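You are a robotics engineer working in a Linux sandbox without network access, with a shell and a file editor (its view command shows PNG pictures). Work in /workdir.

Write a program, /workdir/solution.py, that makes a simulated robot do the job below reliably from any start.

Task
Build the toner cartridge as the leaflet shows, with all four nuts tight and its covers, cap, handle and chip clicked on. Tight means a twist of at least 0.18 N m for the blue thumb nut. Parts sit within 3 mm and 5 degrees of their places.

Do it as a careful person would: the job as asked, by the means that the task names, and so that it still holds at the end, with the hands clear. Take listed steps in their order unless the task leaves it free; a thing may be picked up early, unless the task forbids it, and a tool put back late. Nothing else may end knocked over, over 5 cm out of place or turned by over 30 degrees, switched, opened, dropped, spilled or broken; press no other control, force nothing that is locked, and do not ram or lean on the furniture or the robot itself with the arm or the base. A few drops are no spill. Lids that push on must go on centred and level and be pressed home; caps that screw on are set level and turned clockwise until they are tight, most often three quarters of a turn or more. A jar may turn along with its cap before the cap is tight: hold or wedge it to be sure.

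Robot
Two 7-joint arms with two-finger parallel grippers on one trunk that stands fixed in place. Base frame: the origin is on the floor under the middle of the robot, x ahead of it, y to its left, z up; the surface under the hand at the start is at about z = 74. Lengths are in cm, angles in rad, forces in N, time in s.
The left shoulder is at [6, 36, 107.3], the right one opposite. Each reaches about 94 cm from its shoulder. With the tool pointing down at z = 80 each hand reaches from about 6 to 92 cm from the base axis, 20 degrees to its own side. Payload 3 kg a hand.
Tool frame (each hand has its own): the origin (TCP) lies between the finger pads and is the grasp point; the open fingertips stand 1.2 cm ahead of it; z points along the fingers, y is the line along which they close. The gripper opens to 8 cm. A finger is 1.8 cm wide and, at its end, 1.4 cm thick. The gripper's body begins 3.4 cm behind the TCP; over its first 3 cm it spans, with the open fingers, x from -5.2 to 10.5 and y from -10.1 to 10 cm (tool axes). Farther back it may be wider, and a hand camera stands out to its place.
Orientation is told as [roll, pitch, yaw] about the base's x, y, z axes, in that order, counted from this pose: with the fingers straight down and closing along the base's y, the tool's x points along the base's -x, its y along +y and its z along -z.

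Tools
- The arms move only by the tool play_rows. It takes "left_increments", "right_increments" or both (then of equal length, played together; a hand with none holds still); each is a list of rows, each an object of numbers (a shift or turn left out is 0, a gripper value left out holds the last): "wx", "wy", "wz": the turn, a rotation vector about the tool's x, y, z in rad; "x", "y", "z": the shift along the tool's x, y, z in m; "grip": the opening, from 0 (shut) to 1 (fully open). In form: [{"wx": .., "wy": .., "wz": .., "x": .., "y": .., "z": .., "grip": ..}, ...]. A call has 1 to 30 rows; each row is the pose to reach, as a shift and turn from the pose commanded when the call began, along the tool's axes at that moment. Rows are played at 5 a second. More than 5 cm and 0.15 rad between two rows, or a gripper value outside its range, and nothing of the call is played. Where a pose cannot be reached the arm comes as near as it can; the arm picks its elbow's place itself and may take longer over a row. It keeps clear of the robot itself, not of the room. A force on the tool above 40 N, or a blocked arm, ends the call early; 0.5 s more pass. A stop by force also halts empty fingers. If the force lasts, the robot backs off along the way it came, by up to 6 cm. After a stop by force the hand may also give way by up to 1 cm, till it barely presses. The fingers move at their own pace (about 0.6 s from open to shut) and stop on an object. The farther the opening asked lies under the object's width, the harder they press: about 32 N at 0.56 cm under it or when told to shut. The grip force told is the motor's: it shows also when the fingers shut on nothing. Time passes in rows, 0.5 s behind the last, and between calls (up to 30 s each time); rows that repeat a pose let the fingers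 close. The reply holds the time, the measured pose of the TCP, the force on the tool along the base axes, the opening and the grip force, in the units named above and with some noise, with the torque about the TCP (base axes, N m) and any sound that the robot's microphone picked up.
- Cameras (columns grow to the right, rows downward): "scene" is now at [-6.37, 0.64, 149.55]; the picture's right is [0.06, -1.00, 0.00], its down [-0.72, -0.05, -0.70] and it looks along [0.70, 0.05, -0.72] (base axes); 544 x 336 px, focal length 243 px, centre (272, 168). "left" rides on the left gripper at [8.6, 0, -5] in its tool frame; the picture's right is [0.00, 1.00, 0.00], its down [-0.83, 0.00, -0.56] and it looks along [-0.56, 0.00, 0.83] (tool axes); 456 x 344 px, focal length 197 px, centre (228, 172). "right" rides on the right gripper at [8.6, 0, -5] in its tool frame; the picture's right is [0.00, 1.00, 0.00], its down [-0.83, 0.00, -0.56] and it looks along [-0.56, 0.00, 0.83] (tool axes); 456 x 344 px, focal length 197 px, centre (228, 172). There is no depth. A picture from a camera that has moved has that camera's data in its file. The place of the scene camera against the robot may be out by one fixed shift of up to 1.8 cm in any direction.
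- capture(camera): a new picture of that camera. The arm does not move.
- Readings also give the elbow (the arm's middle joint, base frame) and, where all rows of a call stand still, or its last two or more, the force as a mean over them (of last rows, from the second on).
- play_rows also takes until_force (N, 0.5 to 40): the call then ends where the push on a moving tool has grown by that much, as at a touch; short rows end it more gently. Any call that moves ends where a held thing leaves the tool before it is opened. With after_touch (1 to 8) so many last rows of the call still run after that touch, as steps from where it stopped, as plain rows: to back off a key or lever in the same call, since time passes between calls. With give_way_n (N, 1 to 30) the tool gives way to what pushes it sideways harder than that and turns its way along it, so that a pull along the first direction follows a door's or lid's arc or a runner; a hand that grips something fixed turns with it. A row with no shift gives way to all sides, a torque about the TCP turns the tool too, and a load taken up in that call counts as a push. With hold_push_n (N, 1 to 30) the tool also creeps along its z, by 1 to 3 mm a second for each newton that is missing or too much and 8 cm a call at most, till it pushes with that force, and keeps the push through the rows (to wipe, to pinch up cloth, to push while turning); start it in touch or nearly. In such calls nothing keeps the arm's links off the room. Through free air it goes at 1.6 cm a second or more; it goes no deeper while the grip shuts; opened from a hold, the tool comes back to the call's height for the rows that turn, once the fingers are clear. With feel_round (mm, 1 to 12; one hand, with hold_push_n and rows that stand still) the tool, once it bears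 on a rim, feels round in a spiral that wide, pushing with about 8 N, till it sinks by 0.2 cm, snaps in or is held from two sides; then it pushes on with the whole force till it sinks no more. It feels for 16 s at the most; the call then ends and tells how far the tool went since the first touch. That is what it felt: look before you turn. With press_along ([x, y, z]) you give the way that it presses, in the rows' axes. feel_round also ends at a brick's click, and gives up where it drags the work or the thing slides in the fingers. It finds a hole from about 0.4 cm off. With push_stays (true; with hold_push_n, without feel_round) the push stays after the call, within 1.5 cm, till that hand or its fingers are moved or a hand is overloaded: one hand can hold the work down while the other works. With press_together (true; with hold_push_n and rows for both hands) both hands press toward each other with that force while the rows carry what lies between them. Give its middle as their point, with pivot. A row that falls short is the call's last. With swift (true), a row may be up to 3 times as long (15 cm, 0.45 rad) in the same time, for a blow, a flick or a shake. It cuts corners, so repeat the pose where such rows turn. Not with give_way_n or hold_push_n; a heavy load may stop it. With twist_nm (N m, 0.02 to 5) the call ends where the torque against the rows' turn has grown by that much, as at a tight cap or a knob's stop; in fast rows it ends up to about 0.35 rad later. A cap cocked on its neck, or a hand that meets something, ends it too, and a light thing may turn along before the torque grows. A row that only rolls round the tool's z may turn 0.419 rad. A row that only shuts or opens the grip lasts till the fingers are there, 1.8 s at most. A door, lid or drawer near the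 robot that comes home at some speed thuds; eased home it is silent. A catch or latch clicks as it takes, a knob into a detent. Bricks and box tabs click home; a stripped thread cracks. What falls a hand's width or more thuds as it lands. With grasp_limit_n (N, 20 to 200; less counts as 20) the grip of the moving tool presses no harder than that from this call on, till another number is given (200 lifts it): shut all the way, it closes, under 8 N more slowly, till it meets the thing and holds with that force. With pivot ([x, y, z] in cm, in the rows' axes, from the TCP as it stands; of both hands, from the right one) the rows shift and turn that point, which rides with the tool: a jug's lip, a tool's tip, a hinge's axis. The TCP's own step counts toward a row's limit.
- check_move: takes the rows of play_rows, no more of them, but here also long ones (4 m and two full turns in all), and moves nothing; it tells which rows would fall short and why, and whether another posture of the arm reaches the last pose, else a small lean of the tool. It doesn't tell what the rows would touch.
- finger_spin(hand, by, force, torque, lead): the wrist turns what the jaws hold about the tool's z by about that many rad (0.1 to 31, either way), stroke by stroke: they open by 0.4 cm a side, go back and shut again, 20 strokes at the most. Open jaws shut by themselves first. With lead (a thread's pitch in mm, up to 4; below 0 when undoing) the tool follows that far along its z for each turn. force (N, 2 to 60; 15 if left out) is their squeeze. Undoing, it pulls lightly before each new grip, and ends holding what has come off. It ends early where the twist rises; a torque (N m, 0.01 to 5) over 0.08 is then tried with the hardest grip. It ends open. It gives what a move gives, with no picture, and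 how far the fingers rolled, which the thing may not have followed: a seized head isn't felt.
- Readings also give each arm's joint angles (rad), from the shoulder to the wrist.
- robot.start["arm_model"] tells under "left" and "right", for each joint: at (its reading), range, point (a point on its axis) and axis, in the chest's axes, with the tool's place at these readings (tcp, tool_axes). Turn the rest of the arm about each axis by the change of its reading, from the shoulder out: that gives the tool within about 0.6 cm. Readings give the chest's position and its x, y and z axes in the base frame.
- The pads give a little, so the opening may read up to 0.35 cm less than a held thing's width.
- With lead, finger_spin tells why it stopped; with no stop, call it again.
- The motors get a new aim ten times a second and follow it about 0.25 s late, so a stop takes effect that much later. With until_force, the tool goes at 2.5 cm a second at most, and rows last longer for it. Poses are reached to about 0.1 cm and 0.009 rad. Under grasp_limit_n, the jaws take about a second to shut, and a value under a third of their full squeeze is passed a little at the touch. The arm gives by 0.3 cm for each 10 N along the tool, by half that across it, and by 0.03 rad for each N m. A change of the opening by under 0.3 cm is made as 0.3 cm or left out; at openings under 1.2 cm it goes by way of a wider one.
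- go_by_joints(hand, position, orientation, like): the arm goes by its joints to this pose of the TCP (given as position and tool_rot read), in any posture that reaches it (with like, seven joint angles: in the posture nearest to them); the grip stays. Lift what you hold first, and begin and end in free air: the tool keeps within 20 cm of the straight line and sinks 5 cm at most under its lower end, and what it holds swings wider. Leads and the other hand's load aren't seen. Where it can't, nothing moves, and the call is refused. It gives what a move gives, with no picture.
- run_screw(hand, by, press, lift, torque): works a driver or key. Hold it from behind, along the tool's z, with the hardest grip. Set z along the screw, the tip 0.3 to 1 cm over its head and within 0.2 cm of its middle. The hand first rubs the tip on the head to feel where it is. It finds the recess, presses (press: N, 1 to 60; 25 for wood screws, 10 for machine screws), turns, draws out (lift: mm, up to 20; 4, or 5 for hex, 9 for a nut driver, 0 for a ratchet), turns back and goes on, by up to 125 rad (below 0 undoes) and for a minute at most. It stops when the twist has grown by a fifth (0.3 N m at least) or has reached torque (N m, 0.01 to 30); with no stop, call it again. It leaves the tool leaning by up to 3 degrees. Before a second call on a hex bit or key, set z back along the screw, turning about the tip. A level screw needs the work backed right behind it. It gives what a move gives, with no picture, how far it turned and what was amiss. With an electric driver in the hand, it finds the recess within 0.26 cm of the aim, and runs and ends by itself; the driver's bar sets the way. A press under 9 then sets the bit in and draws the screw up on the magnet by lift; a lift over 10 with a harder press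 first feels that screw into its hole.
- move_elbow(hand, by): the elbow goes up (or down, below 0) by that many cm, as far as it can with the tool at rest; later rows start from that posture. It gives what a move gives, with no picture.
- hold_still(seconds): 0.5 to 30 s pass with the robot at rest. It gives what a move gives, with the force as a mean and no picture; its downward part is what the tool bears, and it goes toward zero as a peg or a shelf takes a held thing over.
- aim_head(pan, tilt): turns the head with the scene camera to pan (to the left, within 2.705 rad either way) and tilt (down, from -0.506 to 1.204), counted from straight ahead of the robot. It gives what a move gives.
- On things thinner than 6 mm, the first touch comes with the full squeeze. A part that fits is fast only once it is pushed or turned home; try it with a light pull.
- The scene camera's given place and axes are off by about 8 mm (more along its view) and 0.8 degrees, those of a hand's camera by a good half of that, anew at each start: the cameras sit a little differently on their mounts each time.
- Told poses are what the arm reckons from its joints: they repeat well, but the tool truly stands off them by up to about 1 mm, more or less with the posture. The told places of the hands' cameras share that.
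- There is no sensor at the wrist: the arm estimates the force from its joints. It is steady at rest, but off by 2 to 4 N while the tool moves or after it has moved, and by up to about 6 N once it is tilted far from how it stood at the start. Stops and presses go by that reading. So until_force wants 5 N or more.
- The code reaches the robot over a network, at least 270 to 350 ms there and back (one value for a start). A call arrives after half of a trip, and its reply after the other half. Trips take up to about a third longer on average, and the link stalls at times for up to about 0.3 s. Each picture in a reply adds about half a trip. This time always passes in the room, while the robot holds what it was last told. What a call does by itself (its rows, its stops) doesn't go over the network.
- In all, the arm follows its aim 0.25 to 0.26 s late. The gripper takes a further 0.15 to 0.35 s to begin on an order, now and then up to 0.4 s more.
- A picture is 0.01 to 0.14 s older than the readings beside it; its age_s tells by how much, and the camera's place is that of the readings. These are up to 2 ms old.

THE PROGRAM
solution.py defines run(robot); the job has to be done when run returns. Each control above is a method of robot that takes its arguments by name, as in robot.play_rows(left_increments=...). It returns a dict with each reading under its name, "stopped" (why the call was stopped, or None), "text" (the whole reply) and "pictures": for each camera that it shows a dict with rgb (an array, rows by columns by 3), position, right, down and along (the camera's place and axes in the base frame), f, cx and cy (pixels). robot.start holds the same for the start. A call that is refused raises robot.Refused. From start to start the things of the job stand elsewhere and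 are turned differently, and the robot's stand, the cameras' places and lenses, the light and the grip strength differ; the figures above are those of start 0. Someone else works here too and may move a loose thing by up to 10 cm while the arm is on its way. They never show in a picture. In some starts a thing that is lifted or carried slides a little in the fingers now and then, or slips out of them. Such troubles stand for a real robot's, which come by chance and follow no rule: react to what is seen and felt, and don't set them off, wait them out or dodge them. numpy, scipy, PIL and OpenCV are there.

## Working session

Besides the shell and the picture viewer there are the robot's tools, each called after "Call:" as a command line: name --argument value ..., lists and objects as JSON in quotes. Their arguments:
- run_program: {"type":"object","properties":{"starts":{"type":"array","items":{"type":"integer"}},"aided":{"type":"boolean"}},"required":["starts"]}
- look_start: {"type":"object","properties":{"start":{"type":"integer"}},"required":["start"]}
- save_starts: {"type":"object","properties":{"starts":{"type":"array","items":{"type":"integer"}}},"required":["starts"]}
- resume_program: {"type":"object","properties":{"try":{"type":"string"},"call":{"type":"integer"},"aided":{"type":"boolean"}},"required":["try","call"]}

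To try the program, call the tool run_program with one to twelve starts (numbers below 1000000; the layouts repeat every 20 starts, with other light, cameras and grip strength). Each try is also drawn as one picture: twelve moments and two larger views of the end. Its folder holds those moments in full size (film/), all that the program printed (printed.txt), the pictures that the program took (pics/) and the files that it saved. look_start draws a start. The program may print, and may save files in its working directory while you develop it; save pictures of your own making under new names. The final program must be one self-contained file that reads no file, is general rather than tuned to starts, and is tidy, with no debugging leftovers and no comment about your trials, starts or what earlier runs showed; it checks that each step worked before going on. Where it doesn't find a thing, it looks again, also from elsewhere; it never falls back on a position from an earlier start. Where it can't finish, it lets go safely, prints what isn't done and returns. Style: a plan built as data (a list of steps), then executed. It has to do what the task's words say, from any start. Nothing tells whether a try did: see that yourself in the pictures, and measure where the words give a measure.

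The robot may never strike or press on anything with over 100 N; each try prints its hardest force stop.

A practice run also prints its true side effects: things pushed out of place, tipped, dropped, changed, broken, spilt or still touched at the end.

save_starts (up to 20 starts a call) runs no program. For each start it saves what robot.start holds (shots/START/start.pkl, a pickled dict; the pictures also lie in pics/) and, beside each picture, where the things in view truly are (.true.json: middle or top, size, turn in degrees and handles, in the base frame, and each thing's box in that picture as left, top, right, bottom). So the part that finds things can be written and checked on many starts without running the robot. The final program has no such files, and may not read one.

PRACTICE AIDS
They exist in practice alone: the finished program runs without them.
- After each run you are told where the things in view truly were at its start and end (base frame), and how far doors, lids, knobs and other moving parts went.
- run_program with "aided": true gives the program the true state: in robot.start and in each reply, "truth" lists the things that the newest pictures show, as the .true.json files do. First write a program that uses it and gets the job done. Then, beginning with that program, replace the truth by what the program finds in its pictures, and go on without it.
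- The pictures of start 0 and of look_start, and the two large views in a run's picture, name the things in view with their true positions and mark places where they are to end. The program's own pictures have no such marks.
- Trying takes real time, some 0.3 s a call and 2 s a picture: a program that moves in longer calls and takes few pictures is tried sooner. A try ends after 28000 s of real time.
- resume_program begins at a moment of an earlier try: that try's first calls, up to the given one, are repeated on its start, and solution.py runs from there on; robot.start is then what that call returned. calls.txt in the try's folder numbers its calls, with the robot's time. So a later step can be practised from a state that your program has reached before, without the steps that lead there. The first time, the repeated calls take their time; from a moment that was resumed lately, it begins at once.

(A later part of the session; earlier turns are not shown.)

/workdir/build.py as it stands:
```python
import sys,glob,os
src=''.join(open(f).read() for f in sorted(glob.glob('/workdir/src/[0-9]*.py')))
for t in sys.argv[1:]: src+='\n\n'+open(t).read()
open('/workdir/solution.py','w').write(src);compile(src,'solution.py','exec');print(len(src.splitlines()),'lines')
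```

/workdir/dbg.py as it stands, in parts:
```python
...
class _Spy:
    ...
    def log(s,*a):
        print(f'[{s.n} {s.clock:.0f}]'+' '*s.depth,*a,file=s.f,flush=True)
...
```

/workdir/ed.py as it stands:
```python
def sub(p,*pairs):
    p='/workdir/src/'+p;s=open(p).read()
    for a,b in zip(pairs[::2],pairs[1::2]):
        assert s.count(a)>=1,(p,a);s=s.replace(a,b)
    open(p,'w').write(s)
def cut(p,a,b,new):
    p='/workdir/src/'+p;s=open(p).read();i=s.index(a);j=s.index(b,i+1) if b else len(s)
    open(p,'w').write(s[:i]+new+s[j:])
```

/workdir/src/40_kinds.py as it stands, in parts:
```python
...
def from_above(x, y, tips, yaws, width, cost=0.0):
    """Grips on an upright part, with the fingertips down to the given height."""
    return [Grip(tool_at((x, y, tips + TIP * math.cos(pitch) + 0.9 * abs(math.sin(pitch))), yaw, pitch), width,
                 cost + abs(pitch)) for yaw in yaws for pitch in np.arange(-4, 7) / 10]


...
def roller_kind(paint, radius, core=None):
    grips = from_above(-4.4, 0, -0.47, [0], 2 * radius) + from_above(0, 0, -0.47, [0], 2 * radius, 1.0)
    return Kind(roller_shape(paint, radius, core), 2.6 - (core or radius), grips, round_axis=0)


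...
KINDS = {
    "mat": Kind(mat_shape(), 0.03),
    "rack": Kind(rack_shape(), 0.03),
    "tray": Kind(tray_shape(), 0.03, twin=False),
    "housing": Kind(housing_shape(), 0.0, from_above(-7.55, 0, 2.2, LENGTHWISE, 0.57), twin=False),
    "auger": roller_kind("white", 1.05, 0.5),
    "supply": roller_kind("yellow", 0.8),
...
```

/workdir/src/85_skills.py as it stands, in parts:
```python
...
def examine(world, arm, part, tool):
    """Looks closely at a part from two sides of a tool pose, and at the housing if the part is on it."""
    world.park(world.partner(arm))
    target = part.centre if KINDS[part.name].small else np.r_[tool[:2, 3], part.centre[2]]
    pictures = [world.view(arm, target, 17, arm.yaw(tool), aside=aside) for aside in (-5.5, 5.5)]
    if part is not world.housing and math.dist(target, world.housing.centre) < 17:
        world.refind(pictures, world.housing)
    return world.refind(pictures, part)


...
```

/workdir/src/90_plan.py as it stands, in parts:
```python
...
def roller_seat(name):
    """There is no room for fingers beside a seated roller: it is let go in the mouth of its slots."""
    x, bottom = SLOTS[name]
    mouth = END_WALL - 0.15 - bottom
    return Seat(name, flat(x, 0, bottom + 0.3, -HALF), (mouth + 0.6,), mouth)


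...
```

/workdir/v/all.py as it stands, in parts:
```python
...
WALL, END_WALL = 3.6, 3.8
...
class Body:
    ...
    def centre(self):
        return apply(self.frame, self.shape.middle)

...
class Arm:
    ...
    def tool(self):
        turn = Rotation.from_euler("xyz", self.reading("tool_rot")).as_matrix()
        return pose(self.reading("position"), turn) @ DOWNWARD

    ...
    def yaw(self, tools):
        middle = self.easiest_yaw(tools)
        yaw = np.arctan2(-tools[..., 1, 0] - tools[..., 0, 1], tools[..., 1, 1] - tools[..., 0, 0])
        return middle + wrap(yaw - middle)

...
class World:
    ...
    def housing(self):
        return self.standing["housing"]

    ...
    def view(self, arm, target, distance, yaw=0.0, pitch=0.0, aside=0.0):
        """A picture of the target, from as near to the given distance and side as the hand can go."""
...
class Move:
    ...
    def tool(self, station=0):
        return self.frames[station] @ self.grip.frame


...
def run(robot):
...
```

View /workdir/v/e.png

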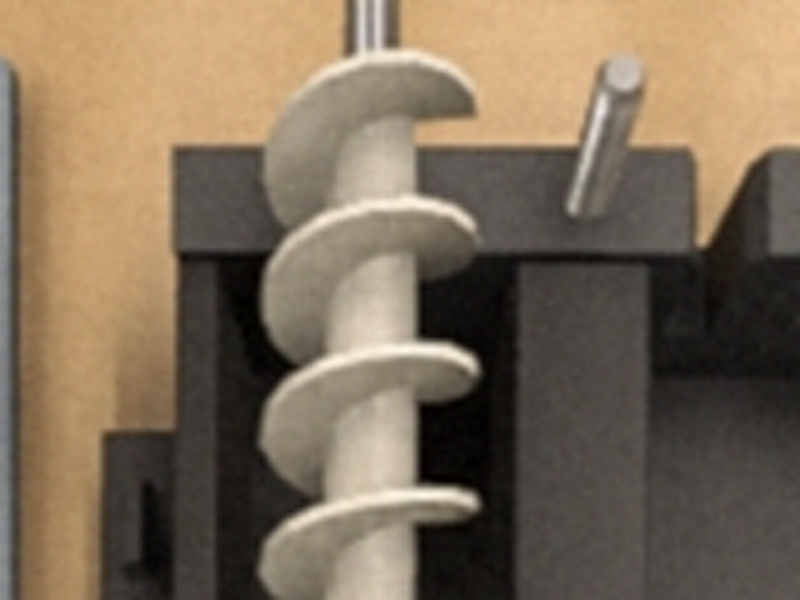

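```bash
cd /workdir && python3 - <<'EOF'
from ed import *
sub('40_kinds.py','roller_kind("white", 1.05, 0.5)','roller_kind("white", 1.05, 0.46)',
 'grips = from_above(-4.4, 0, -0.47, [0], 2 * radius) + from_above(0, 0, -0.47, [0], 2 * radius, 1.0)','grips = from_above(-4.4, 0, -0.45, [0], 2 * radius) + from_above(0, 0, -0.45, [0], 2 * radius, 1.5)')
sub('90_plan.py','mouth = END_WALL - 0.15 - bottom','mouth = END_WALL + 0.03 - bottom','(mouth + 0.6,), mouth','(mouth + 0.5,), mouth')
sub('85_skills.py','''    target = part.centre if KINDS[part.name].small else np.r_[tool[:2, 3], part.centre[2]]
    pictures = [world.view(arm, target, 17, arm.yaw(tool), aside=aside) for aside in (-5.5, 5.5)]
    if part is not world.housing and math.dist(target, world.housing.centre) < 17:''','''    distance, pitch = (16, 0.1) if KINDS[part.name].small else (20, 0.4)
    pictures = [world.view(arm, part.centre, distance, arm.yaw(tool), pitch, aside) for aside in (-5.5, 5.5)]
    if part is not world.housing and math.dist(part.centre, world.housing.centre) < 17:''')
EOF
export OMP_NUM_THREADS=1 OPENBLAS_NUM_THREADS=1; (timeout 500 python3 dry.py 24 21 22 25 26 2>&1 | grep -v "^  no hand" > v/d1.txt &  timeout 500 python3 dry.py 21 27 28 29 20 2>&1 | grep -v "^  no hand" > v/d2.txt; wait); cat v/d1.txt v/d2.txt | cut -c1-200
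```

```text
24 set the housing within reach: 0s cpu 0.0 []
24 lay in the auger: 28s cpu 0.3 ['l> c1.40 w2.1 lean0.00/0.00']
24 lay in the supply roller: 28s cpu 0.3 ['l> c1.29 w1.6 lean0.00/0.10']
24 lay in the developer roller: 27s cpu 0.2 ['l> c0.87 w2.0 lean0.00/0.00']
24 lay in the charge roller: 27s cpu 0.3 ['l> c1.30 w1.3 lean0.00/0.10']
24 lay in the drum: 27s cpu 0.2 ['l> c1.07 w2.4 lean0.00/0.00']
24 put on the left bearing bar: 57s cpu 0.4 ['r~ c0.84 w1.4 lean0.05/0.00', 'l> c0.54 w1.4 lean0.00/0.00']
24 put on the right bearing bar: 31s cpu 0.2 ['r> c0.70 w1.4 lean0.04/0.00']
24 click on the hopper lid: 28s cpu 0.2 ['r> c1.26 w6.4 lean0.01/0.00']
24 put on the metering bar: 32s cpu 0.3 ['r> c2.61 w1.4 lean0.03/0.00']
24 put on nut 1: 25s cpu 0.3 ['r> c0.56 w2.6 lean0.03/0.00']
24 put on nut 2: 23s cpu 0.3 ['r> c0.51 w2.6 lean0.03/0.00']
24 put on nut 3: 29s cpu 0.3 ['l> c0.54 w2.6 lean0.05/0.00']
24 put on nut 4: 30s cpu 0.3 ['l> c1.59 w2.6 lean0.87/0.00']
24 tighten nut 1: 74s cpu 0.1 ['r held']
24 tighten nut 2: 61s cpu 0.0 ['r held']
24 tighten nut 3: 77s cpu 0.1 ['l held']
24 tighten nut 4: 61s cpu 0.0 ['l held']
24 click on the drum guard: 32s cpu 0.2 ['r> c1.86 w5.94 lean0.19/0.20']
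24 click on the chip: 55s cpu 0.7 ['l~ c4.55 w2.58 lean0.85/0.53', 'l> c1.58 w2.58 lean0.00/0.00']
24 click on the handle: 24s cpu 0.2 ['l> c0.66 w7.16 lean0.07/0.00']
24 click on the cap: 24s cpu 0.3 ['l> c1.02 w2.58 lean0.04/0.00']
24 total 799 calls 302 looks 135 cpu 5 route 2
21 click on the chip FAILED the chip is not home []
21 click on the handle: 67s cpu 2.6 ['r~ c2.43 w7.16 lean0.03/0.00', 'r~ c2.89 w7.16 lean0.39/0.92', 'r> c0.32 w1.48 lean0.00/0.00']
21 total 826 calls 313 looks 148 cpu 26 route 22
22 put on the left bearing bar: 57s cpu 0.5 ['r~ c1.47 w1.4 lean0.20/0.20', 'l> c0.54 w1.4 lean0.00/0.00']
22 put on the right bearing bar FAILED the bar is not home []
22 click on the chip: 68s cpu 1.1 ['l~ c1.27 w2.58 lean0.02/0.00', 'l~ c4.17 w2.58 lean0.79/0.53', 'l> c1.37 w2.58 lean0.00/0.00']
22 total 845 calls 323 looks 149 cpu 7 route 2
25 put on the left bearing bar: 71s cpu 0.4 ['r~ c1.35 w1.4 lean0.14/0.00', 'l> c0.92 w1.4 lean0.00/0.00']
25 put on nut 4: 59s cpu 1.4 ['r~ c2.62 w2.6 lean0.32/0.92', 'l> c0.49 w2.6 lean0.00/0.00']
25 click on the chip FAILED the chip is not home []
25 total 836 calls 313 looks 146 cpu 7 route 3
26 put on nut 3: 42s cpu 7.4 ['r~ c1.54 w2.6 lean0.12/0.26', 'r> c0.58 w2.6 lean0.00/0.00']
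26 click on the chip: 52s cpu 1.0 ['r~ c4.48 w2.58 lean0.77/0.53', 'r> c1.41 w2.58 lean0.00/0.00']
26 click on the handle: 51s cpu 0.9 ['r~ c3.00 w7.16 lean0.42/0.92', 'r> c0.36 w1.48 lean0.00/0.00']
26 total 829 calls 316 looks 140 cpu 13 route 9
21 set the housing within reach: 18s cpu 0.5 ['r~ c0.39 w0.57 lean0.00/0.00']
21 lay in the auger: 30s cpu 0.2 ['l> c1.40 w2.1 lean0.00/0.00']
21 lay in the supply roller: 28s cpu 0.3 ['l> c1.84 w1.6 lean0.10/0.10']
21 lay in the developer roller: 28s cpu 0.2 ['l> c1.56 w2.0 lean0.00/0.20']
21 lay in the charge roller: 31s cpu 0.2 ['r> c1.59 w1.3 lean0.10/0.14']
21 lay in the drum: 29s cpu 0.3 ['r> c2.10 w2.4 lean0.22/0.20']
21 put on the left bearing bar: 32s cpu 0.2 ['r> c1.93 w1.4 lean0.30/0.30']
21 put on the right bearing bar: 30s cpu 0.2 ['r> c1.12 w1.4 lean0.10/0.10']
21 click on the hopper lid: 28s cpu 0.2 ['r> c1.25 w6.4 lean0.01/0.00']
21 put on the metering bar: 32s cpu 0.3 ['r> c2.83 w1.4 lean0.05/0.00']
21 put on nut 1: 24s cpu 0.3 ['r> c0.58 w2.6 lean0.01/0.00']
21 put on nut 2: 24s cpu 0.3 ['r> c0.55 w2.6 lean0.07/0.00']
21 put on nut 3: 23s cpu 0.3 ['r> c0.49 w2.6 lean0.01/0.00']
21 put on nut 4: 27s cpu 0.3 ['r> c1.22 w2.6 lean0.39/0.13']
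21 tighten nut 1: 80s cpu 0.1 ['r held']
21 tighten nut 2: 61s cpu 0.0 ['r held']
21 tighten nut 3: 77s cpu 0.1 ['l held']
21 tighten nut 4: 61s cpu 0.0 ['l held']
21 click on the drum guard: 32s cpu 0.3 ['r> c1.60 w5.94 lean0.12/0.10']
21 click on the chip FAILED the chip is not home []
21 click on the handle: 66s cpu 2.6 ['r~ c2.38 w7.16 lean0.03/0.00', 'r~ c2.93 w7.16 lean0.39/0.92', 'r> c0.32 w1.48 lean0.00/0.00']
21 click on the cap: 24s cpu 0.4 ['r> c1.05 w2.58 lean0.01/0.00']
21 total 825 calls 313 looks 148 cpu 27 route 22
27 click on the chip FAILED the chip is not home ['r~ c2.31 w2.58 lean0.40/0.26', 'r~ c1.16 w2.58 lean0.00/0.00', 'r~ c1.12 w2.58 lean0.00/0.00', 'r~ c1.11 w2.58 lean0.00/0.00', 'r~ c1.11 w2.58 lean0.
27 click on the handle: 50s cpu 0.6 ['r~ c3.41 w7.16 lean0.90/0.39', 'r> c0.37 w1.48 lean0.00/0.00']
27 total 911 calls 373 looks 154 cpu 10 route 5
28 put on the left bearing bar: 72s cpu 0.4 ['r~ c1.28 w1.4 lean0.11/0.10', 'l> c0.92 w1.4 lean0.00/0.00']
28 click on the drum guard FAILED the guard is not home []
28 click on the chip: 73s cpu 1.4 ['r~ c1.46 w2.58 lean0.02/0.13', 'r~ c4.29 w2.58 lean0.79/0.53', 'l> c1.32 w2.58 lean0.00/0.00']
28 click on the handle: 49s cpu 0.6 ['l~ c3.13 w7.16 lean0.81/0.53', 'l> c0.39 w1.48 lean0.00/0.00']
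28 total 888 calls 339 looks 154 cpu 8 route 4
29 put on the left bearing bar: 71s cpu 0.4 ['r~ c0.97 w1.4 lean0.02/0.00', 'l> c0.92 w1.4 lean0.00/0.00']
29 click on the chip FAILED the chip is not home ['l~ c1.98 w2.58 lean0.16/0.13', 'l~ c1.09 w2.58 lean0.00/0.00', 'l~ c1.10 w2.58 lean0.00/0.00', 'l~ c1.09 w2.58 lean0.00/0.00', 'l~ c1.11 w2.58 lean0.
29 click on the handle: 49s cpu 0.8 ['l~ c2.81 w7.16 lean0.38/0.92', 'l> c0.31 w1.48 lean0.00/0.00']
29 total 949 calls 390 looks 157 cpu 8 route 3
20 put on the left bearing bar: 57s cpu 0.5 ['r~ c1.31 w1.4 lean0.21/0.20', 'l> c0.54 w1.4 lean0.00/0.00']
20 click on the chip FAILED the chip is not home ['l~ c3.04 w2.58 lean0.10/0.79', 'l~ c1.12 w2.58 lean0.00/0.00', 'l~ c1.12 w2.58 lean0.00/0.00', 'l~ c1.11 w2.58 lean0.00/0.00', 'l~ c1.11 w2.58 lean0.
20 click on the handle: 50s cpu 0.6 ['l~ c2.83 w7.16 lean0.80/0.53', 'l> c0.43 w1.48 lean0.00/0.00']
20 total 925 calls 379 looks 155 cpu 9 route 4
```

```bash
cd /workdir && python3 build.py dbg.py
```

```text
1970 lines
```

Call:
run_program --starts '[243,26,24,21]' --aided true

```text
start 243: the program ran to its end; ended at 326 s after 167 calls; force stops 0; side effects: none; picture: runs/018_start243/film.png
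truly, at the start (base frame, cm): cartridge housing middle [70.2, 4.8, 76.9], turned -90.0 degrees; toner auger middle [64.9, 50.1, 76.6], turned 0.0 degrees; supply roller middle [64.9, 44.9, 76.6], turned 0.0 degrees; developer roller middle [64.9, 39.7, 76.6], turned 0.0 degrees; imaging drum middle [64.9, 34.3, 76.6], turned 0.0 degrees; charge roller middle [64.9, 29.1, 76.6], turned 0.0 degrees; metering bar middle [67.0, -30.6, 75.8], turned 0.0 degrees; bearing bar middle [59.0, -36.2, 75.9], turned -90.0 degrees; bearing bar middle [75.0, -36.2, 75.9], turned -90.0 degrees; hopper lid middle [67.0, -15.3, 76.3], turned 0.0 degrees; drum guard middle [67.0, -23.2, 76.5], turned 0.0 degrees; blue thumb nut middle [57.4, 17.7, 75.3], turned -90.0 degrees; blue thumb nut middle [57.4, 5.7, 75.3], turned -90.0 degrees; blue thumb nut middle [57.4, 11.7, 75.3], turned -90.0 degrees; blue thumb nut middle [53.0, 12.2, 75.3], turned 139.0 degrees; filler cap middle [52.6, -3.8, 75.3], turned -146.0 degrees
truly, at the end (base frame, cm): cartridge housing middle [70.2, 4.8, 76.9], turned -90.0 degrees; toner auger middle [61.4, 50.3, 76.8], turned 4.0 degrees; supply roller middle [62.4, 45.1, 76.6], turned 4.0 degrees; developer roller middle [62.8, 40.0, 76.6], turned 4.0 degrees; imaging drum middle [63.2, 34.6, 76.6], turned 4.0 degrees; charge roller middle [63.5, 29.4, 76.6], turned 4.0 degrees; metering bar middle [67.0, -30.6, 75.8], turned 0.0 degrees; bearing bar middle [59.0, -36.2, 75.9], turned -90.0 degrees; bearing bar middle [75.0, -36.2, 75.9], turned -90.0 degrees; hopper lid middle [67.0, -15.3, 76.3], turned 0.0 degrees; drum guard middle [67.0, -23.2, 76.5], turned 0.0 degrees; blue thumb nut middle [57.4, 17.7, 75.3], turned -90.0 degrees;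 blue thumb nut middle [57.4, 5.7, 75.3], turned -90.0 degrees; blue thumb nut middle [57.4, 11.7, 75.3], turned -90.0 degrees; blue thumb nut middle [53.0, 12.2, 75.3], turned 139.0 degrees; filler cap middle [52.6, -3.8, 75.3], turned -146.0 degrees
  the auger is not to be seen in the hand
  the auger is not to be seen in the hand
  the auger is not to be seen in the hand
  the auger can't be mounted as it is held
  the auger can't be mounted as it is held
  the auger is not to be seen in the hand
  the auger is not to be seen in the hand
  the auger is not to be seen in the hand
  the auger is not to be seen in the hand
STOP 2 lay in the auger the auger is not home

start 26: the program ran to its end; ended at 914 s after 486 calls; force stops 0; side effects: none; picture: runs/018_start26/film.png
truly, at the start (base frame, cm): cartridge housing middle [73.6, 3.8, 76.9], turned -85.0 degrees; toner auger middle [64.9, 45.1, 76.6], turned 0.0 degrees; supply roller middle [64.9, 39.9, 76.6], turned 0.0 degrees; developer roller middle [64.9, 34.7, 76.6], turned 0.0 degrees; imaging drum middle [64.9, 29.3, 76.6], turned 0.0 degrees; charge roller middle [64.9, 24.1, 76.6], turned 0.0 degrees; metering bar middle [64.9, -32.5, 75.8], turned 0.0 degrees; bearing bar middle [56.9, -38.1, 75.9], turned -90.0 degrees; bearing bar middle [72.9, -38.1, 75.9], turned -90.0 degrees; hopper lid middle [64.9, -17.2, 76.3], turned 0.0 degrees; drum guard middle [64.9, -25.1, 76.5], turned 0.0 degrees; blue thumb nut middle [55.5, 11.6, 75.3], turned -162.0 degrees; blue thumb nut middle [60.8, 1.0, 75.0], turned -96.0 degrees; blue thumb nut middle [57.4, 6.7, 75.3], turned -90.0 degrees; blue thumb nut middle [53.8, -11.0, 75.0], turned 64.0 degrees; filler cap middle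 [50.1, -4.4, 75.3], turned -179.0 degrees
truly, at the end (base frame, cm): cartridge housing middle [71.3, 3.8, 76.9], turned -85.0 degrees; toner auger middle [66.9, 3.6, 75.9], turned -85.0 degrees; supply roller middle [71.6, 3.8, 76.0], turned -85.0 degrees; developer roller middle [73.6, 4.1, 76.4], turned -85.0 degrees; imaging drum middle [75.9, 4.2, 76.2], turned 95.0 degrees; charge roller middle [77.8, 4.4, 76.8], turned 95.0 degrees; metering bar middle [64.9, -32.5, 75.8], turned 0.0 degrees; bearing bar middle [56.9, -38.1, 75.9], turned -90.0 degrees; bearing bar middle [72.8, -38.8, 75.9], turned -93.0 degrees; hopper lid middle [64.9, -17.2, 76.3], turned 0.0 degrees; drum guard middle [64.9, -25.1, 76.5], turned 0.0 degrees; blue thumb nut middle [55.5, 11.6, 75.3], turned -162.0 degrees; blue thumb nut middle [60.8, 1.0, 75.0], turned -96.0 degrees; blue thumb nut middle [57.4, 6.7, 75.3], turned -90.0 degrees; blue thumb nut middle [53.8, -11.0, 75.0], turned 64.0 degrees; filler cap middle [50.1, -4.4, 75.3], turned -179.0 degrees
  the auger is not to be seen in the hand
  the auger is not to be seen in the hand
  the auger is not to be seen in the hand
  the auger is not to be seen in the hand
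  the auger can't be mounted as it is held
  the auger is not to be seen in the hand
  the auger is not to be seen in the hand
  there is no free way for the right hand
  there is no free way for the right hand
  the right arm did not get there (fell short)
  the right arm did not get there (fell short)
  the right arm did not get there (fell short)
  the right arm did not get there (fell short)
  the right arm did not get there (fell short)
  the right arm did not get there (fell short)
  the right arm did not get there (fell short)
STOP 7 put on the left bearing bar the bar is not home

start 24: the program ran to its end; ended at 247 s after 130 calls; force stops 0; side effects: none; picture: runs/018_start24/film.png
truly, at the start (base frame, cm): cartridge housing middle [71.0, 5.9, 76.9], turned -93.0 degrees; toner auger middle [66.6, 46.4, 76.6], turned 1.0 degrees; supply roller middle [66.7, 41.2, 76.6], turned 1.0 degrees; developer roller middle [66.8, 36.0, 76.6], turned 1.0 degrees; imaging drum middle [66.9, 30.6, 76.6], turned 1.0 degrees; charge roller middle [67.0, 25.4, 76.6], turned 1.0 degrees; metering bar middle [64.6, -35.0, 75.8], turned -2.0 degrees; bearing bar middle [56.4, -40.4, 75.9], turned -92.0 degrees; bearing bar middle [72.4, -40.9, 75.9], turned -92.0 degrees; hopper lid middle [65.0, -19.8, 76.3], turned -2.0 degrees; drum guard middle [64.8, -27.7, 76.5], turned -2.0 degrees; blue thumb nut middle [48.4, -9.9, 75.1], turned -21.0 degrees; blue thumb nut middle [54.4, -2.8, 75.3], turned -12.0 degrees; blue thumb nut middle [57.4, 6.7, 75.3], turned -90.0 degrees; blue thumb nut middle [55.9, -8.2, 75.3], turned -139.0 degrees; filler cap middle [50.1, -4.9, 75.3], turned -95.0 degrees
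truly, at the end (base frame, cm): cartridge housing middle [71.0, 5.9, 76.9], turned -93.0 degrees; toner auger middle [66.5, 46.7, 76.6], turned 1.0 degrees; supply roller middle [66.7, 41.4, 76.6], turned 1.0 degrees; developer roller middle [66.8, 36.2, 76.6], turned 1.0 degrees; imaging drum middle [66.9, 30.8, 76.6], turned 1.0 degrees; charge roller middle [67.0, 25.7, 76.6], turned 1.0 degrees; metering bar middle [64.6, -35.0, 75.8], turned -2.0 degrees; bearing bar middle [56.4, -40.4, 75.9], turned -92.0 degrees; bearing bar middle [72.4, -40.9, 75.9], turned -92.0 degrees; hopper lid middle [65.0, -19.8, 76.3], turned -2.0 degrees; drum guard middle [64.8, -27.7, 76.5], turned -2.0 degrees; blue thumb nut middle [48.4, -9.9, 75.1], turned -21.0 degrees; blue thumb nut middle [54.4, -2.8, 75.3], turned -12.0 degrees; blue thumb nut middle [57.4, 6.7, 75.3], turned -90.0 degrees; blue thumb nut middle [55.9, -8.2, 75.3], turned -139.0 degrees; filler cap middle [50.1, -4.9, 75.3], turned -95.0 degrees
  the auger is not to be seen in the hand
  the auger is not to be seen in the hand
  the auger is not to be seen in the hand
  the auger is not to be seen in the hand
STOP 2 lay in the auger the auger is not home

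start 21: the program ran to its end; ended at 207 s after 109 calls; force stops 0; side effects: ton auger on the floor; ton handle on the floor; picture: runs/018_start21/film.png
truly, at the start (base frame, cm): cartridge housing middle [75.8, -8.6, 76.9], turned -93.0 degrees; toner auger middle [71.1, 35.6, 76.6], turned -1.0 degrees; supply roller middle [71.1, 30.4, 76.6], turned -1.0 degrees; developer roller middle [71.0, 25.2, 76.6], turned -1.0 degrees; imaging drum middle [71.0, 19.8, 76.6], turned -1.0 degrees; charge roller middle [70.9, 14.6, 76.6], turned -1.0 degrees; metering bar middle [68.4, -45.1, 75.8], turned 2.0 degrees; bearing bar middle [60.6, -51.0, 75.9], turned -88.0 degrees; bearing bar middle [76.6, -50.4, 75.9], turned -88.0 degrees; hopper lid middle [67.8, -29.9, 76.3], turned 2.0 degrees; drum guard middle [79.0, -37.6, 76.2], turned -4.0 degrees; blue thumb nut middle [53.0, 5.2, 75.0], turned 109.0 degrees; blue thumb nut middle [62.4, -9.3, 75.3], turned -90.0 degrees; blue thumb nut middle [62.4, -3.3, 75.3], turned -90.0 degrees; blue thumb nut middle [60.8, -15.1, 75.3], turned 26.0 degrees; filler cap middle [57.1, -2.5, 75.3], turned -96.0 degrees
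truly, at the end (base frame, cm): cartridge housing middle [74.4, -8.6, 76.9], turned -93.0 degrees; toner auger middle [32.4, -19.5, 1.1], turned -5.0 degrees; supply roller middle [71.1, 30.4, 76.6], turned -1.0 degrees; developer roller middle [71.0, 25.2, 76.6], turned -1.0 degrees; imaging drum middle [71.0, 19.8, 76.6], turned -1.0 degrees; charge roller middle [70.9, 14.6, 76.6], turned -1.0 degrees; metering bar middle [68.4, -45.1, 75.8], turned 2.0 degrees; bearing bar middle [60.6, -51.0, 75.9], turned -88.0 degrees; bearing bar middle [76.6, -50.4, 75.9], turned -88.0 degrees; hopper lid middle [67.8, -29.9, 76.3], turned 2.0 degrees; drum guard middle [79.0, -37.6, 76.2], turned -4.0 degrees; blue thumb nut middle [53.0, 5.2, 75.0], turned 109.0 degrees; blue thumb nut middle [61.1, -9.8, 75.3], turned 131.0 degrees; blue thumb nut middle [62.4, -3.3, 75.3], turned -90.0 degrees; blue thumb nut middle [60.8, -15.1, 75.3], turned 24.0 degrees; filler cap middle [57.1, -2.5, 75.3], turned -96.0 degrees
  the auger is not to be seen in the hand
  the auger can't be mounted as it is held
  the auger can't be mounted as it is held
  no hand can move the auger on
  no hand can move the auger on
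  no hand can move the auger on
  no hand can move the auger on
  no hand can move the auger on
STOP 2 lay in the auger the auger is not home
```

```bash
cd /workdir; cat > lg.sh <<'EOF'
#!/bin/bash
# lg.sh run(18_26) from-step to-step [grep -v pattern]
d=$(ls -d /workdir/runs/$(printf %03d ${1%%_*})_start${1##*_}* | head -1)
awk -v a=$2 -v b=$3 '/=====/{s=$4+0} s>=a && s<=b' $d/log.txt | sed -E 's/stopped in row ([0-9]+) \((left|right) hand\): /STOP r\1 /; s/the force on the tool changed by as much.*tool got/force/; s/, /,/g; s/-0\.0([],])/0\1/g; s/([[,])0\.0([],])/\10\2/g; s/([[,-])0\./\1./g' | grep -Ev "${4:-zzzz}" | cut -c1-${W:-190}
EOF
chmod +x lg.sh; ./lg.sh 18_21 1 2 | head -40; ./lg.sh 18_243 2 2 | grep -E "hold|refind" | head -20; python3 ev.py 1.3 3 18_21 3 4 18_243 1 2 18_24 2
```

```text
[12 24] ===== 1 set the housing within reach
[17 42] refind #1 housing True 0.86/1.06 d[-.01,.07,-.03][0,0,.001] at[75.86,-8.54,76.92] slant0.00 err[.06,.06,.02] 
[21 49]    . l {'until_force': 8} at [69.09,-8.21,77.36] F [.7,.4,-1.0] M [-.14,-.01,.04] op 1.97 0.1   
[22 50] take op 0.59 f 31.1 
[23 51]   . l {'until_force': 15} at [67.67,-8.21,77.41] F [1.3,-.1,-1.4] M [.04,.16,.07] op 0.59 30.9   
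[25 54] ===== 2 lay in the auger
[25 54] route left seat=True c1.36 w2.1 lean[0,.0] tool[75.68,35.61,77.27] to[69.97,-8.32,78.12] 
[29 61] refind #2 auger True 0.64/0.77 d[-.16,.03,.05][0,.0,-.004] at[71.11,35.67,76.58] slant0.00 err[.01,.07,-.02] 
[29 61] is_on False 
[29 61] route left seat=True c1.35 w2.1 lean[0,.0] tool[75.52,35.63,77.32] to[69.97,-8.32,78.12] 
[32 66]    . l {'until_force': 8} at [75.52,35.65,77.28] F [.6,-.1,-1.7] M [0,.09,-.02] op 3.49 0.1   
[33 68] take op 2.01 f 31.4 
[35 72]  check_hold #3 auger  0.45/0.59 d[.29,-.01,-5.77][0,.398,0] at[70.13,-8.62,74.75] slant0.40 err[.03,-.22,-5.85] 
[35 72]  refind #4 housing True 0.80/0.51 d[.01,-.01,-.03][0,0,-.001] at[74.42,-8.54,76.91] slant0.00 err[.02,.06,.01] 
[37 77]  check_hold #5 auger  0.49/0.66 d[-.66,.04,-6.33][0,.217,-.001] at[70.15,-7.68,74.22] slant0.22 err[-.05,-1.78,-11.68] 
[37 77]  refind #6 housing True 0.69/0.49 d[.01,-.01,-.01][0,0,.002] at[74.43,-8.55,76.91] slant0.00 err[.03,.05,.01] 
[39 81]  check_hold TROUBLE the auger is not to be seen in the hand
[39 81] put_on TROUBLE the auger is not to be seen in the hand
[41 88]  check_hold TROUBLE the auger is not to be seen in the hand
[44 93]    . l {'until_force': 7} at [67.22,-8.28,87.09] F [2.0,1.3,-.4] M [-.17,.32,-.09] op 1.99 30.9   
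[46 96] set_down None 
[46 96] is_on False 
[46 96] route left seat=True c1.75 w2.1 lean[.1,.1] tool[71.15,-8.43,78.98] to[69.99,-8.34,78.09] 
[50 100] refind #9 housing True 0.86/1.08 d[.04,-.08,.01][0,0,-.003] at[74.47,-8.63,76.92] slant0.00 err[.07,-.03,.02] 
[50 100] refind #10 auger True 0.56/0.74 d[-6.7,.51,.44][.022,-.012,2.986] at[68.87,-7.81,78.56] slant0.01 err[-.73,.19,-.04] 
[50 100] is_on False 
[50 100] route left seat=True c1.28 w2.1 lean[.01,0] tool[64.57,-6.94,79.39] to[70.03,-8.41,78.1] 
[53 107]    . l {'until_force': 8} at [64.6,-7.0,79.42] F [1.7,-.4,-.6] M [.06,.24,0] op 3.49 0.1   
[54 108] take op 2.0 f 31.3 
[56 112]  check_hold #11 auger  0.49/0.81 d[1.34,-.03,-3.47][-.002,.507,-.005] at[70.07,-9.71,77.13] slant0.51 err[-.03,-.51,-3.57] 
[56 112]  refind #12 housing True 0.84/0.54 d[-.02,.09,-.01][0,0,.001] at[74.45,-8.54,76.91] slant0.00 err[.05,.06,.01] 
[56 112] put_on TROUBLE the auger can't be mounted as it is held
[58 119]  check_hold #13 auger  0.48/0.61 d[1.0,.01,-1.31][0,.097,-.006] at[69.77,-8.11,79.33] slant0.12 err[3.17,-.71,-4.17] 
[60 123]    . l {'until_force': 7} at [60.83,-6.23,80.22] F [2.2,2.0,-.1] M [-.26,.41,-.1] op 2.0 30.8   
[62 126] set_down None 
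[62 126] is_on False 
[62 126] route left seat=True c1.21 w2.1 lean[.01,0] tool[64.61,-6.95,79.49] to[70.01,-8.33,78.09] 
[66 131] refind #14 housing True 0.88/1.01 d[.01,-.09,.02][0,0,-.001] at[74.46,-8.63,76.93] slant0.00 err[.06,-.03,.03] 
[66 131] refind #15 auger True 0.59/0.77 d[-2.44,0,-.71][.275,0,-3.102] at[66.51,-7.33,77.99] slant0.16 err[.31,-.03,-.41] 
[66 131] is_on False 
[17 44] refind #1 auger True 0.57/0.77 d[-.02,-.09,.09][0,.002,-.003] at[65.0,50.01,76.57] slant0.00 err[.1,-.09,-.03] 
[23 57]  check_hold TROUBLE the auger is not to be seen in the hand
[25 62]  check_hold TROUBLE the auger is not to be seen in the hand
[33 73] refind #4 auger True 0.61/0.79 d[.1,-.03,-.09][0,-.009,-.002] at[65.13,49.99,76.61] slant0.00 err[.23,-.11,.01] 
[38 83]  check_hold TROUBLE the auger is not to be seen in the hand
[40 88]  check_hold TROUBLE the auger is not to be seen in the hand
[48 100] refind #7 auger True 0.62/0.78 d[.1,-.04,-.04][0,-.004,-.002] at[65.23,49.98,76.68] slant0.01 err[.23,-.12,.08] 
[53 111]  check_hold TROUBLE the auger is not to be seen in the hand
[55 116]  check_hold TROUBLE the auger is not to be seen in the hand
[65 129] refind #10 auger True 0.61/0.76 d[-.04,.01,-.13][0,.003,.002] at[65.2,50.0,76.67] slant0.01 err[.2,-.1,.07] 
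[71 141]  check_hold #11 auger  0.51/0.56 d[1.18,-.01,-3.3][-.001,.509,-.003] at[65.74,3.67,77.32] slant0.50 err[.04,-1.43,-3.28] 
[71 141]  refind #12 housing True 0.82/0.42 d[-.02,-.03,.02][0,.0,0] at[70.21,4.69,76.97] slant0.00 err[.01,-.11,.07] 
[73 149]  check_hold #13 auger  0.68/0.54 d[2.11,.05,2.31][0,-.091,-.005] at[67.66,50.03,81.3] slant0.10 err[4.46,.03,1.5] 
[80 162] refind #14 auger True 0.63/0.78 d[-4.28,.08,-2.19][-.006,.11,.026] at[63.54,50.14,76.83] slant0.01 err[.24,-.06,.03] 
[86 175]  check_hold #15 auger  0.50/0.61 d[.35,.01,-3.02][-.001,.504,-.009] at[65.75,4.28,77.65] slant0.50 err[.05,-.62,-3.05] 
[86 175]  refind #16 housing True 0.84/0.35 d[.04,-.02,-.03][0,.0,0] at[70.25,4.67,76.94] slant0.00 err[.05,-.13,.04] 
[88 183]  check_hold TROUBLE the auger is not to be seen in the hand
[98 198] refind #18 auger True 0.61/0.75 d[.38,.19,.01][0,.008,.024] at[63.79,50.34,76.75] slant0.02 err[1.79,-.06,-.05] 
[104 210]  check_hold #19 auger  0.49/0.61 d[-.39,-.02,-3.7][0,.316,0] at[65.77,5.04,76.99] slant0.31 err[-.03,-1.46,-3.61] 
[104 210]  refind #20 housing True 0.84/0.41 d[-.02,.02,.02][0,.0,0] at[70.23,4.69,76.97] slant0.00 err[.03,-.11,.07] 
```

View /workdir/v/e.png

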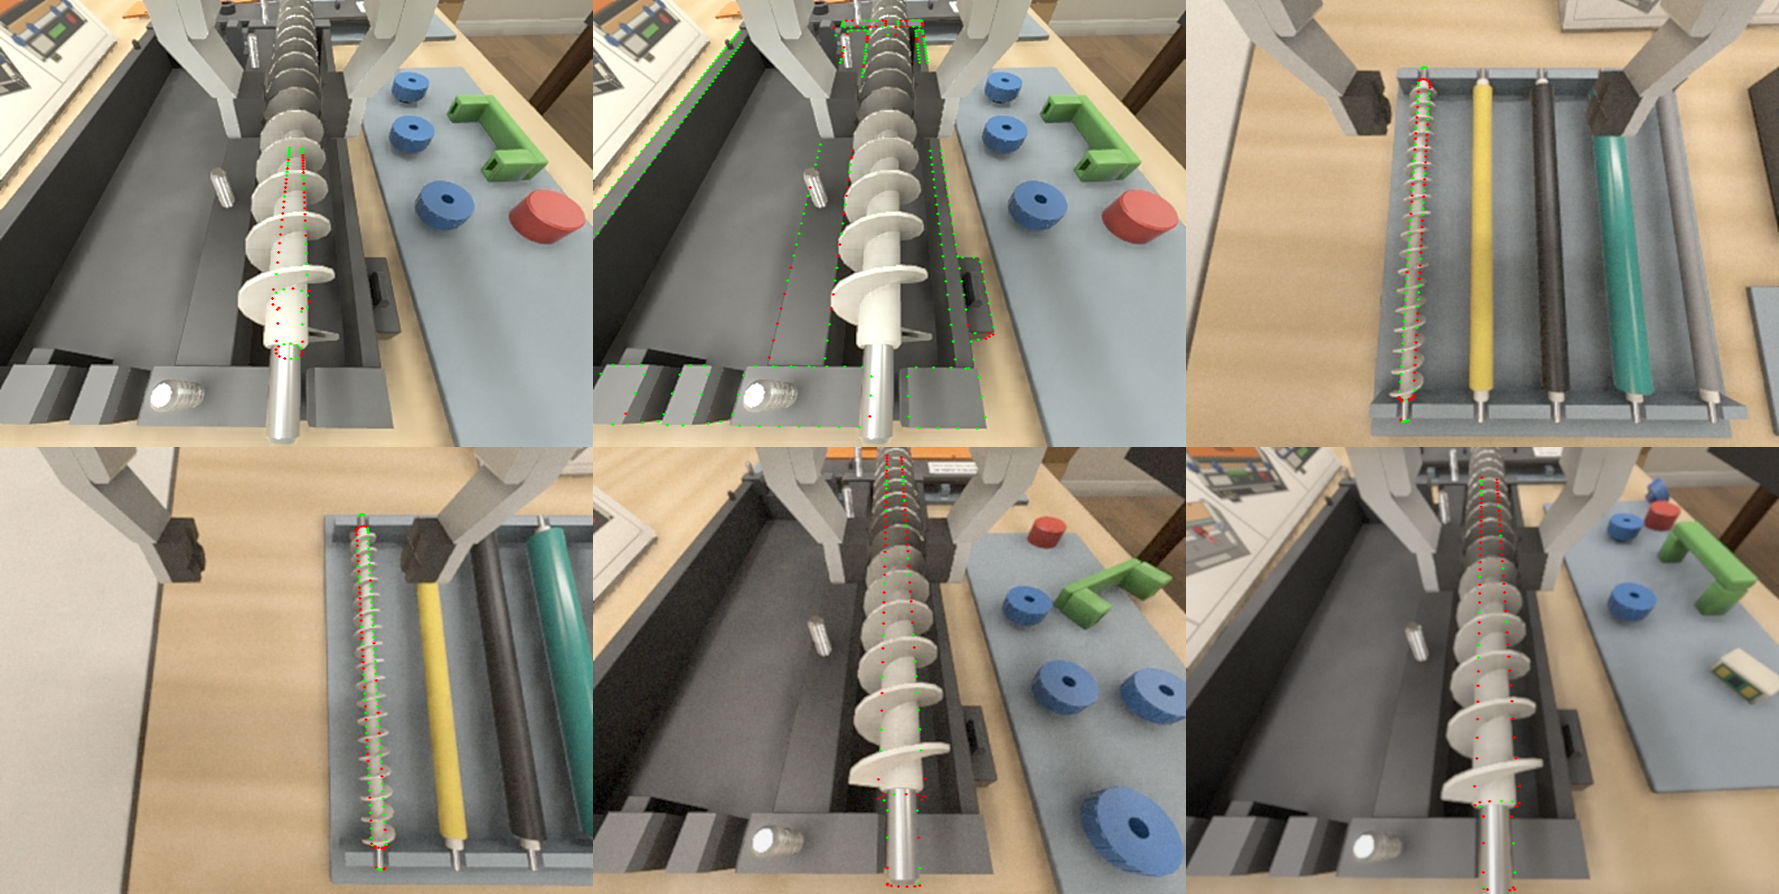

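```bash
cd /workdir && W=165 ./lg.sh 18_26 3 7 "is_on|housing True" | head -90
```

```text
[184 332] ===== 3 lay in the supply roller
[184 332] route left seat=True c1.32 w1.6 lean[0,.1] tool[60.48,40.03,77.33] to[71.64,3.87,78.15] 
[188 340] refind #48 supply True 0.87/1.08 d[-.01,.05,.06][0,-.006,.001] at[64.9,39.98,76.64] slant0.00 err[0,.08,.04] 
[188 340] route left seat=True c1.33 w1.6 lean[0,.1] tool[60.5,39.97,77.42] to[71.64,3.87,78.15] 
[191 346]    . l {'until_force': 8} at [60.5,40.03,77.44] F [.6,.7,2.8] M [-.01,.26,.17] op 2.99 0.0   
[192 347] take op 1.48 f 35.7 
[194 352]  check_hold #49 supply  0.82/0.68 d[-.03,-.03,.09][0,-.006,-.001] at[71.69,3.97,80.7] slant0.10 err[-.01,.07,.1] 
[197 356]  check_hold #51 supply  0.88/0.66 d[.01,0,-.02][0,.001,-.002] at[71.66,3.86,78.66] slant0.20 err[-.04,.06,.16] 
[198 358]    . l {'until_force': 7} at [71.41,8.22,78.92] F [-.9,.8,-.7] M [-.01,.06,-.04] op 1.48 34.8   
[199 358]  check_hold #53 supply  0.91/0.68 d[-.02,.01,-.02][0,.001,0] at[71.65,3.88,78.19] slant0.20 err[-.05,.08,.09] 
[199 358] put_on True rel[.02,0,2.15] cpu1.9
[205 366] refind #55 supply True 0.91/1.02 d[.03,-.03,-.03][0,.001,0] at[71.62,3.87,76.01] slant0.00 err[.02,.07,.01] 
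[205 366] ===== 4 lay in the developer roller
[205 366] route left seat=True c0.90 w2.0 lean[0,.0] tool[60.5,34.8,77.31] to[73.55,4.06,78.18] 
[209 374] refind #56 developer True 0.75/0.78 d[0,.02,.05][0,-.004,0] at[64.89,34.79,76.6] slant0.00 err[-.01,.09,0] 
[209 374] route left seat=True c0.91 w2.0 lean[0,.0] tool[60.5,34.78,77.37] to[73.55,4.06,78.18] 
[211 378]    . l {'until_force': 8} at [60.53,34.81,77.34] F [-1.9,1.3,1.1] M [-.05,.09,.01] op 3.38 0.1   
[212 379] take op 1.91 f 34.9 
[214 383]  check_hold #57 developer  0.80/0.55 d[-.06,-.05,.05][0,-.016,-.003] at[73.57,4.12,80.72] slant0.02 err[-.03,.02,.02] 
[217 388]  check_hold #59 developer  0.83/0.58 d[.02,-.01,.03][0,.003,0] at[73.58,4.04,78.73] slant0.01 err[-.02,.04,.03] 
[220 393]    . l {'until_force': 7} at [73.25,8.4,78.99] F [-1.8,-.1,-1.7] M [-.03,-.08,.11] op 1.91 34.7   
[221 393]  check_hold #61 developer  0.79/0.53 d[-.01,.01,-.01][0,.0,0] at[73.61,4.08,78.22] slant0.00 err[-.09,-.02,.02] 
[221 393] put_on True rel[-.01,.1,1.81] cpu2.1
[227 401] refind #63 developer True 0.77/0.50 d[.01,-.04,.14][0,-.008,-.006] at[73.47,4.06,76.56] slant0.01 err[-.13,-.04,.16] 
[227 401] ===== 5 lay in the charge roller
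[227 401] route left seat=True c1.32 w1.3 lean[0,.1] tool[69.27,24.11,77.36] to[77.83,4.43,78.17] 
[231 409] refind #64 charge True 0.73/0.78 d[.05,-.06,.01][0,.0,.002] at[64.82,24.18,76.59] slant0.00 err[-.08,.08,-.01] 
[231 409] route left seat=True c1.32 w1.3 lean[0,.1] tool[69.22,24.18,77.37] to[77.83,4.43,78.17] 
[233 413]    . l {'until_force': 8} at [69.23,24.23,77.28] F [-1.5,-.8,-1.3] M [.05,-.25,.11] op 2.63 0.1   
[234 415] take op 1.22 f 35.4 
[236 419]  check_hold #65 charge  0.87/0.29 d[-.06,-.03,.16][0,-.002,-.004] at[77.75,4.52,80.83] slant0.10 err[-.05,.02,.13] 
[236 419]  refind #66 housing False 0.84/0.58 d[0,0,0][0,.0,0] at[71.3,3.82,76.99] slant0.00 err[0,.02,.09] 
[240 428]  search housing 1.52 [71.35,3.88,76.97] err[.05,.08,.07] 
[242 434]  check_hold #67 charge  0.84/0.30 d[-.02,0,.04][0,-.003,.002] at[77.85,4.47,80.66] slant0.20 err[-.05,.07,.06] 
[245 438]  check_hold #69 charge  0.82/0.24 d[.02,-.03,.06][0,-.006,0] at[77.76,4.48,78.72] slant0.20 err[-.04,.08,.22] 
[245 438]  refind #70 housing False 0.72/0.32 d[0,.0,0][0,0,0] at[71.27,3.87,77.02] slant0.00 err[-.03,.07,.12] 
[249 446]  search housing 1.43 [71.34,3.87,76.98] err[.04,.07,.08] cpu1.7
[252 455]  check_hold #71 charge  0.82/0.29 d[0,.03,-.08][0,.007,-.001] at[77.92,4.52,78.6] slant0.20 err[-.08,.02,.1] 
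[252 455]  refind #72 housing False 0.76/0.67 d[0,.0,0][0,.0,0] at[71.34,3.87,76.98] slant0.00 err[.04,.07,.08] 
[256 464]  search housing 1.46 [71.35,3.87,76.99] err[.05,.07,.09] 
[259 473]  check_hold #73 charge  0.84/0.21 d[0,.02,-.03][0,0,.0] at[77.95,4.44,78.67] slant0.20 err[-.05,.04,.07] 
[259 473]  refind #74 housing False 0.75/0.71 d[0,0,0][0,0,0] at[71.35,3.87,76.99] slant0.00 err[.05,.07,.09] 
[263 481]  search housing 1.45 [71.34,3.89,76.99] err[.04,.09,.09] cpu1.8
[266 491]    . l {'until_force': 7} at [77.4,8.77,78.77] F [-1.2,2.6,.9] M [-.2,.2,-.09] op 1.22 34.6   
[267 491]  check_hold #75 charge  0.88/0.29 d[-.01,.01,.04][0,-.001,0] at[77.92,4.47,78.18] slant0.20 err[-.08,.07,.18] 
[267 491] put_on True rel[.03,.06,1.38] cpu11.6
[273 499] refind #77 charge True 0.90/0.95 d[.04,-.06,.09][0,.003,.003] at[77.8,4.45,76.89] slant0.00 err[0,.05,.09] 
[273 499] ===== 6 lay in the drum
[273 499] route left seat=True c1.10 w2.4 lean[.01,0] tool[69.26,29.39,77.37] to[75.9,4.27,78.19] 
[277 507] refind #78 drum True 0.79/0.99 d[.04,0,-.07][0,-.001,.001] at[64.83,29.41,76.51] slant0.01 err[-.07,.11,-.09] 
[277 507] route left seat=True c1.09 w2.4 lean[.01,0] tool[69.23,29.39,77.3] to[75.9,4.27,78.19] 
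[279 512]    . l {'until_force': 8} at [69.24,29.37,77.29] F [-1.9,.2,.9] M [.03,-.08,.08] op 3.82 0.0   
[280 513] take op 2.3 f 34.9 
[282 518]  check_hold #79 drum  0.67/0.61 d[-.1,0,-.21][0,.008,.006] at[75.86,4.33,80.44] slant0.01 err[-.04,.03,-.36] 
[285 522]  check_hold #81 drum  0.77/0.60 d[.04,-.07,.29][0,-.019,-.004] at[75.91,4.3,79.01] slant0.02 err[-.09,0,.01] 
[285 522]  refind #82 housing False 0.79/0.25 d[0,0,0][0,0,0] at[71.29,3.88,77.04] slant0.00 err[-.01,.08,.14] 
[293 537]  search housing 1.09 [71.32,3.9,77.0] err[.02,.1,.1] cpu3.7
[296 546]  check_hold #83 drum  0.77/0.66 d[-.02,-.03,-.14][0,.012,-.003] at[75.82,4.33,78.53] slant0.01 err[-.08,.03,-.17] 
[296 546]  refind #84 housing False 0.70/0.39 d[0,.0,0][0,0,0] at[71.32,3.9,77.0] slant0.00 err[.02,.1,.1] 
[304 560]  search housing 1.12 [71.32,3.87,76.99] err[.02,.07,.09] cpu3.8
[307 569]  check_hold #85 drum  0.75/0.35 d[-.02,.01,.02][0,.003,-.002] at[75.88,4.26,78.7] slant0.01 err[-.12,.06,-.1] 
[307 569]  refind #86 housing False 0.71/0.41 d[0,.0,0][0,0,0] at[71.32,3.87,76.99] slant0.00 err[.02,.07,.09] 
[315 583]  search housing 1.14 [71.32,3.9,77.0] err[.02,.1,.1] cpu3.9
[318 593]    . l {'until_force': 7} at [75.62,8.65,78.98] F [-3.7,2.0,-1.5] M [-.06,-.15,.04] op 2.3 35.2   
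[319 593]  check_hold #87 drum  0.76/0.39 d[.04,.01,0][0,.015,-.005] at[75.91,4.31,78.19] slant0.02 err[-.09,.01,-.11] 
[319 593] put_on True rel[0,.01,1.94] cpu16.1
[325 601] refind #89 drum True 0.90/0.98 d[.07,0,.01][0,-.001,0] at[75.9,4.25,76.25] slant0.00 err[0,.05,.05] 
[325 601] ===== 7 put on the left bearing bar
[325 601] route right seat=True c2.80 w1.4 lean[.42,.4] tool[73.74,-38.17,77.01] to[71.16,17.19,78.01] 
[330 612] refind #90 bar True 0.88/1.37 d[-.03,.09,.12][.006,.017,-.009] at[72.94,-38.11,75.89] slant0.01 err[.04,-.01,-.01] 
[330 612] route right seat=True c2.54 w1.4 lean[.4,.4] tool[73.74,-38.1,77.12] to[71.16,17.19,78.01] 
[334 620]    . r {'until_force': 8} at [73.76,-38.09,77.16] F [1.8,-1.5,2.5] M [.2,.13,.06] op 2.81 0.1   
[335 622] take op 1.3 f 34.9 
[337 627]  check_hold #91 bar  0.81/0.70 d[.01,-.03,-.02][.001,-.001,.005] at[71.16,17.07,82.67] slant0.01 err[-.04,.07,-.03] 
[337 627]  refind #92 housing False 0.80/0.43 d[0,.0,0][0,.0,0] at[71.28,3.84,77.01] slant0.00 err[-.02,.04,.11] cpu1.8
[342 641]  search housing 1.58 [71.32,3.88,76.98] err[.02,.08,.08] cpu1.5
[342 641]  travel TROUBLE there is no free way for the right hand
[342 641] put_on TROUBLE there is no free way for the right hand
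[344 647]  check_hold #93 bar  0.80/0.84 d[-.03,0,.02][0,-.001,0] at[72.9,-38.13,78.16] slant0.00 err[0,.07,.06] 
[346 650]    . r {'until_force': 7} at [73.78,-38.06,77.28] F [2.2,-2.4,2.9] M [.23,.25,.11] op 1.3 34.9   
[348 654] set_down None 
[348 654] route right seat=True c2.53 w1.4 lean[.4,.4] tool[73.76,-38.08,77.28] to[71.21,17.22,77.98] 
[353 662] refind #94 bar True 0.86/1.34 d[-.05,-.11,-.14][.006,.005,-.007] at[72.91,-38.2,75.91] slant0.00 err[.01,0,.01] 
[353 662] route right seat=True c2.54 w1.4 lean[.4,.4] tool[73.71,-38.2,77.14] to[71.21,17.22,77.98] 
[357 670]    . r {'until_force': 8} at [73.77,-38.24,77.16] F [-.2,-.5,3.8] M [.04,-.04,.01] op 2.81 0.1   
[358 671] take op 1.3 f 34.8 
[360 676]  check_hold #95 bar  0.63/0.46 d[-.03,-.03,.08][0,.001,.005] at[71.35,17.2,82.71] slant0.00 err[-.05,0,.01] 
[360 676]  refind #96 housing False 0.79/0.79 d[0,.0,0][0,0,0] at[71.32,3.88,76.98] slant0.00 err[.02,.08,.08] 
[365 689]  search housing 1.52 [71.35,3.88,77.0] err[.05,.08,.1] cpu1.5
[365 689]  travel TROUBLE there is no free way for the right hand
```

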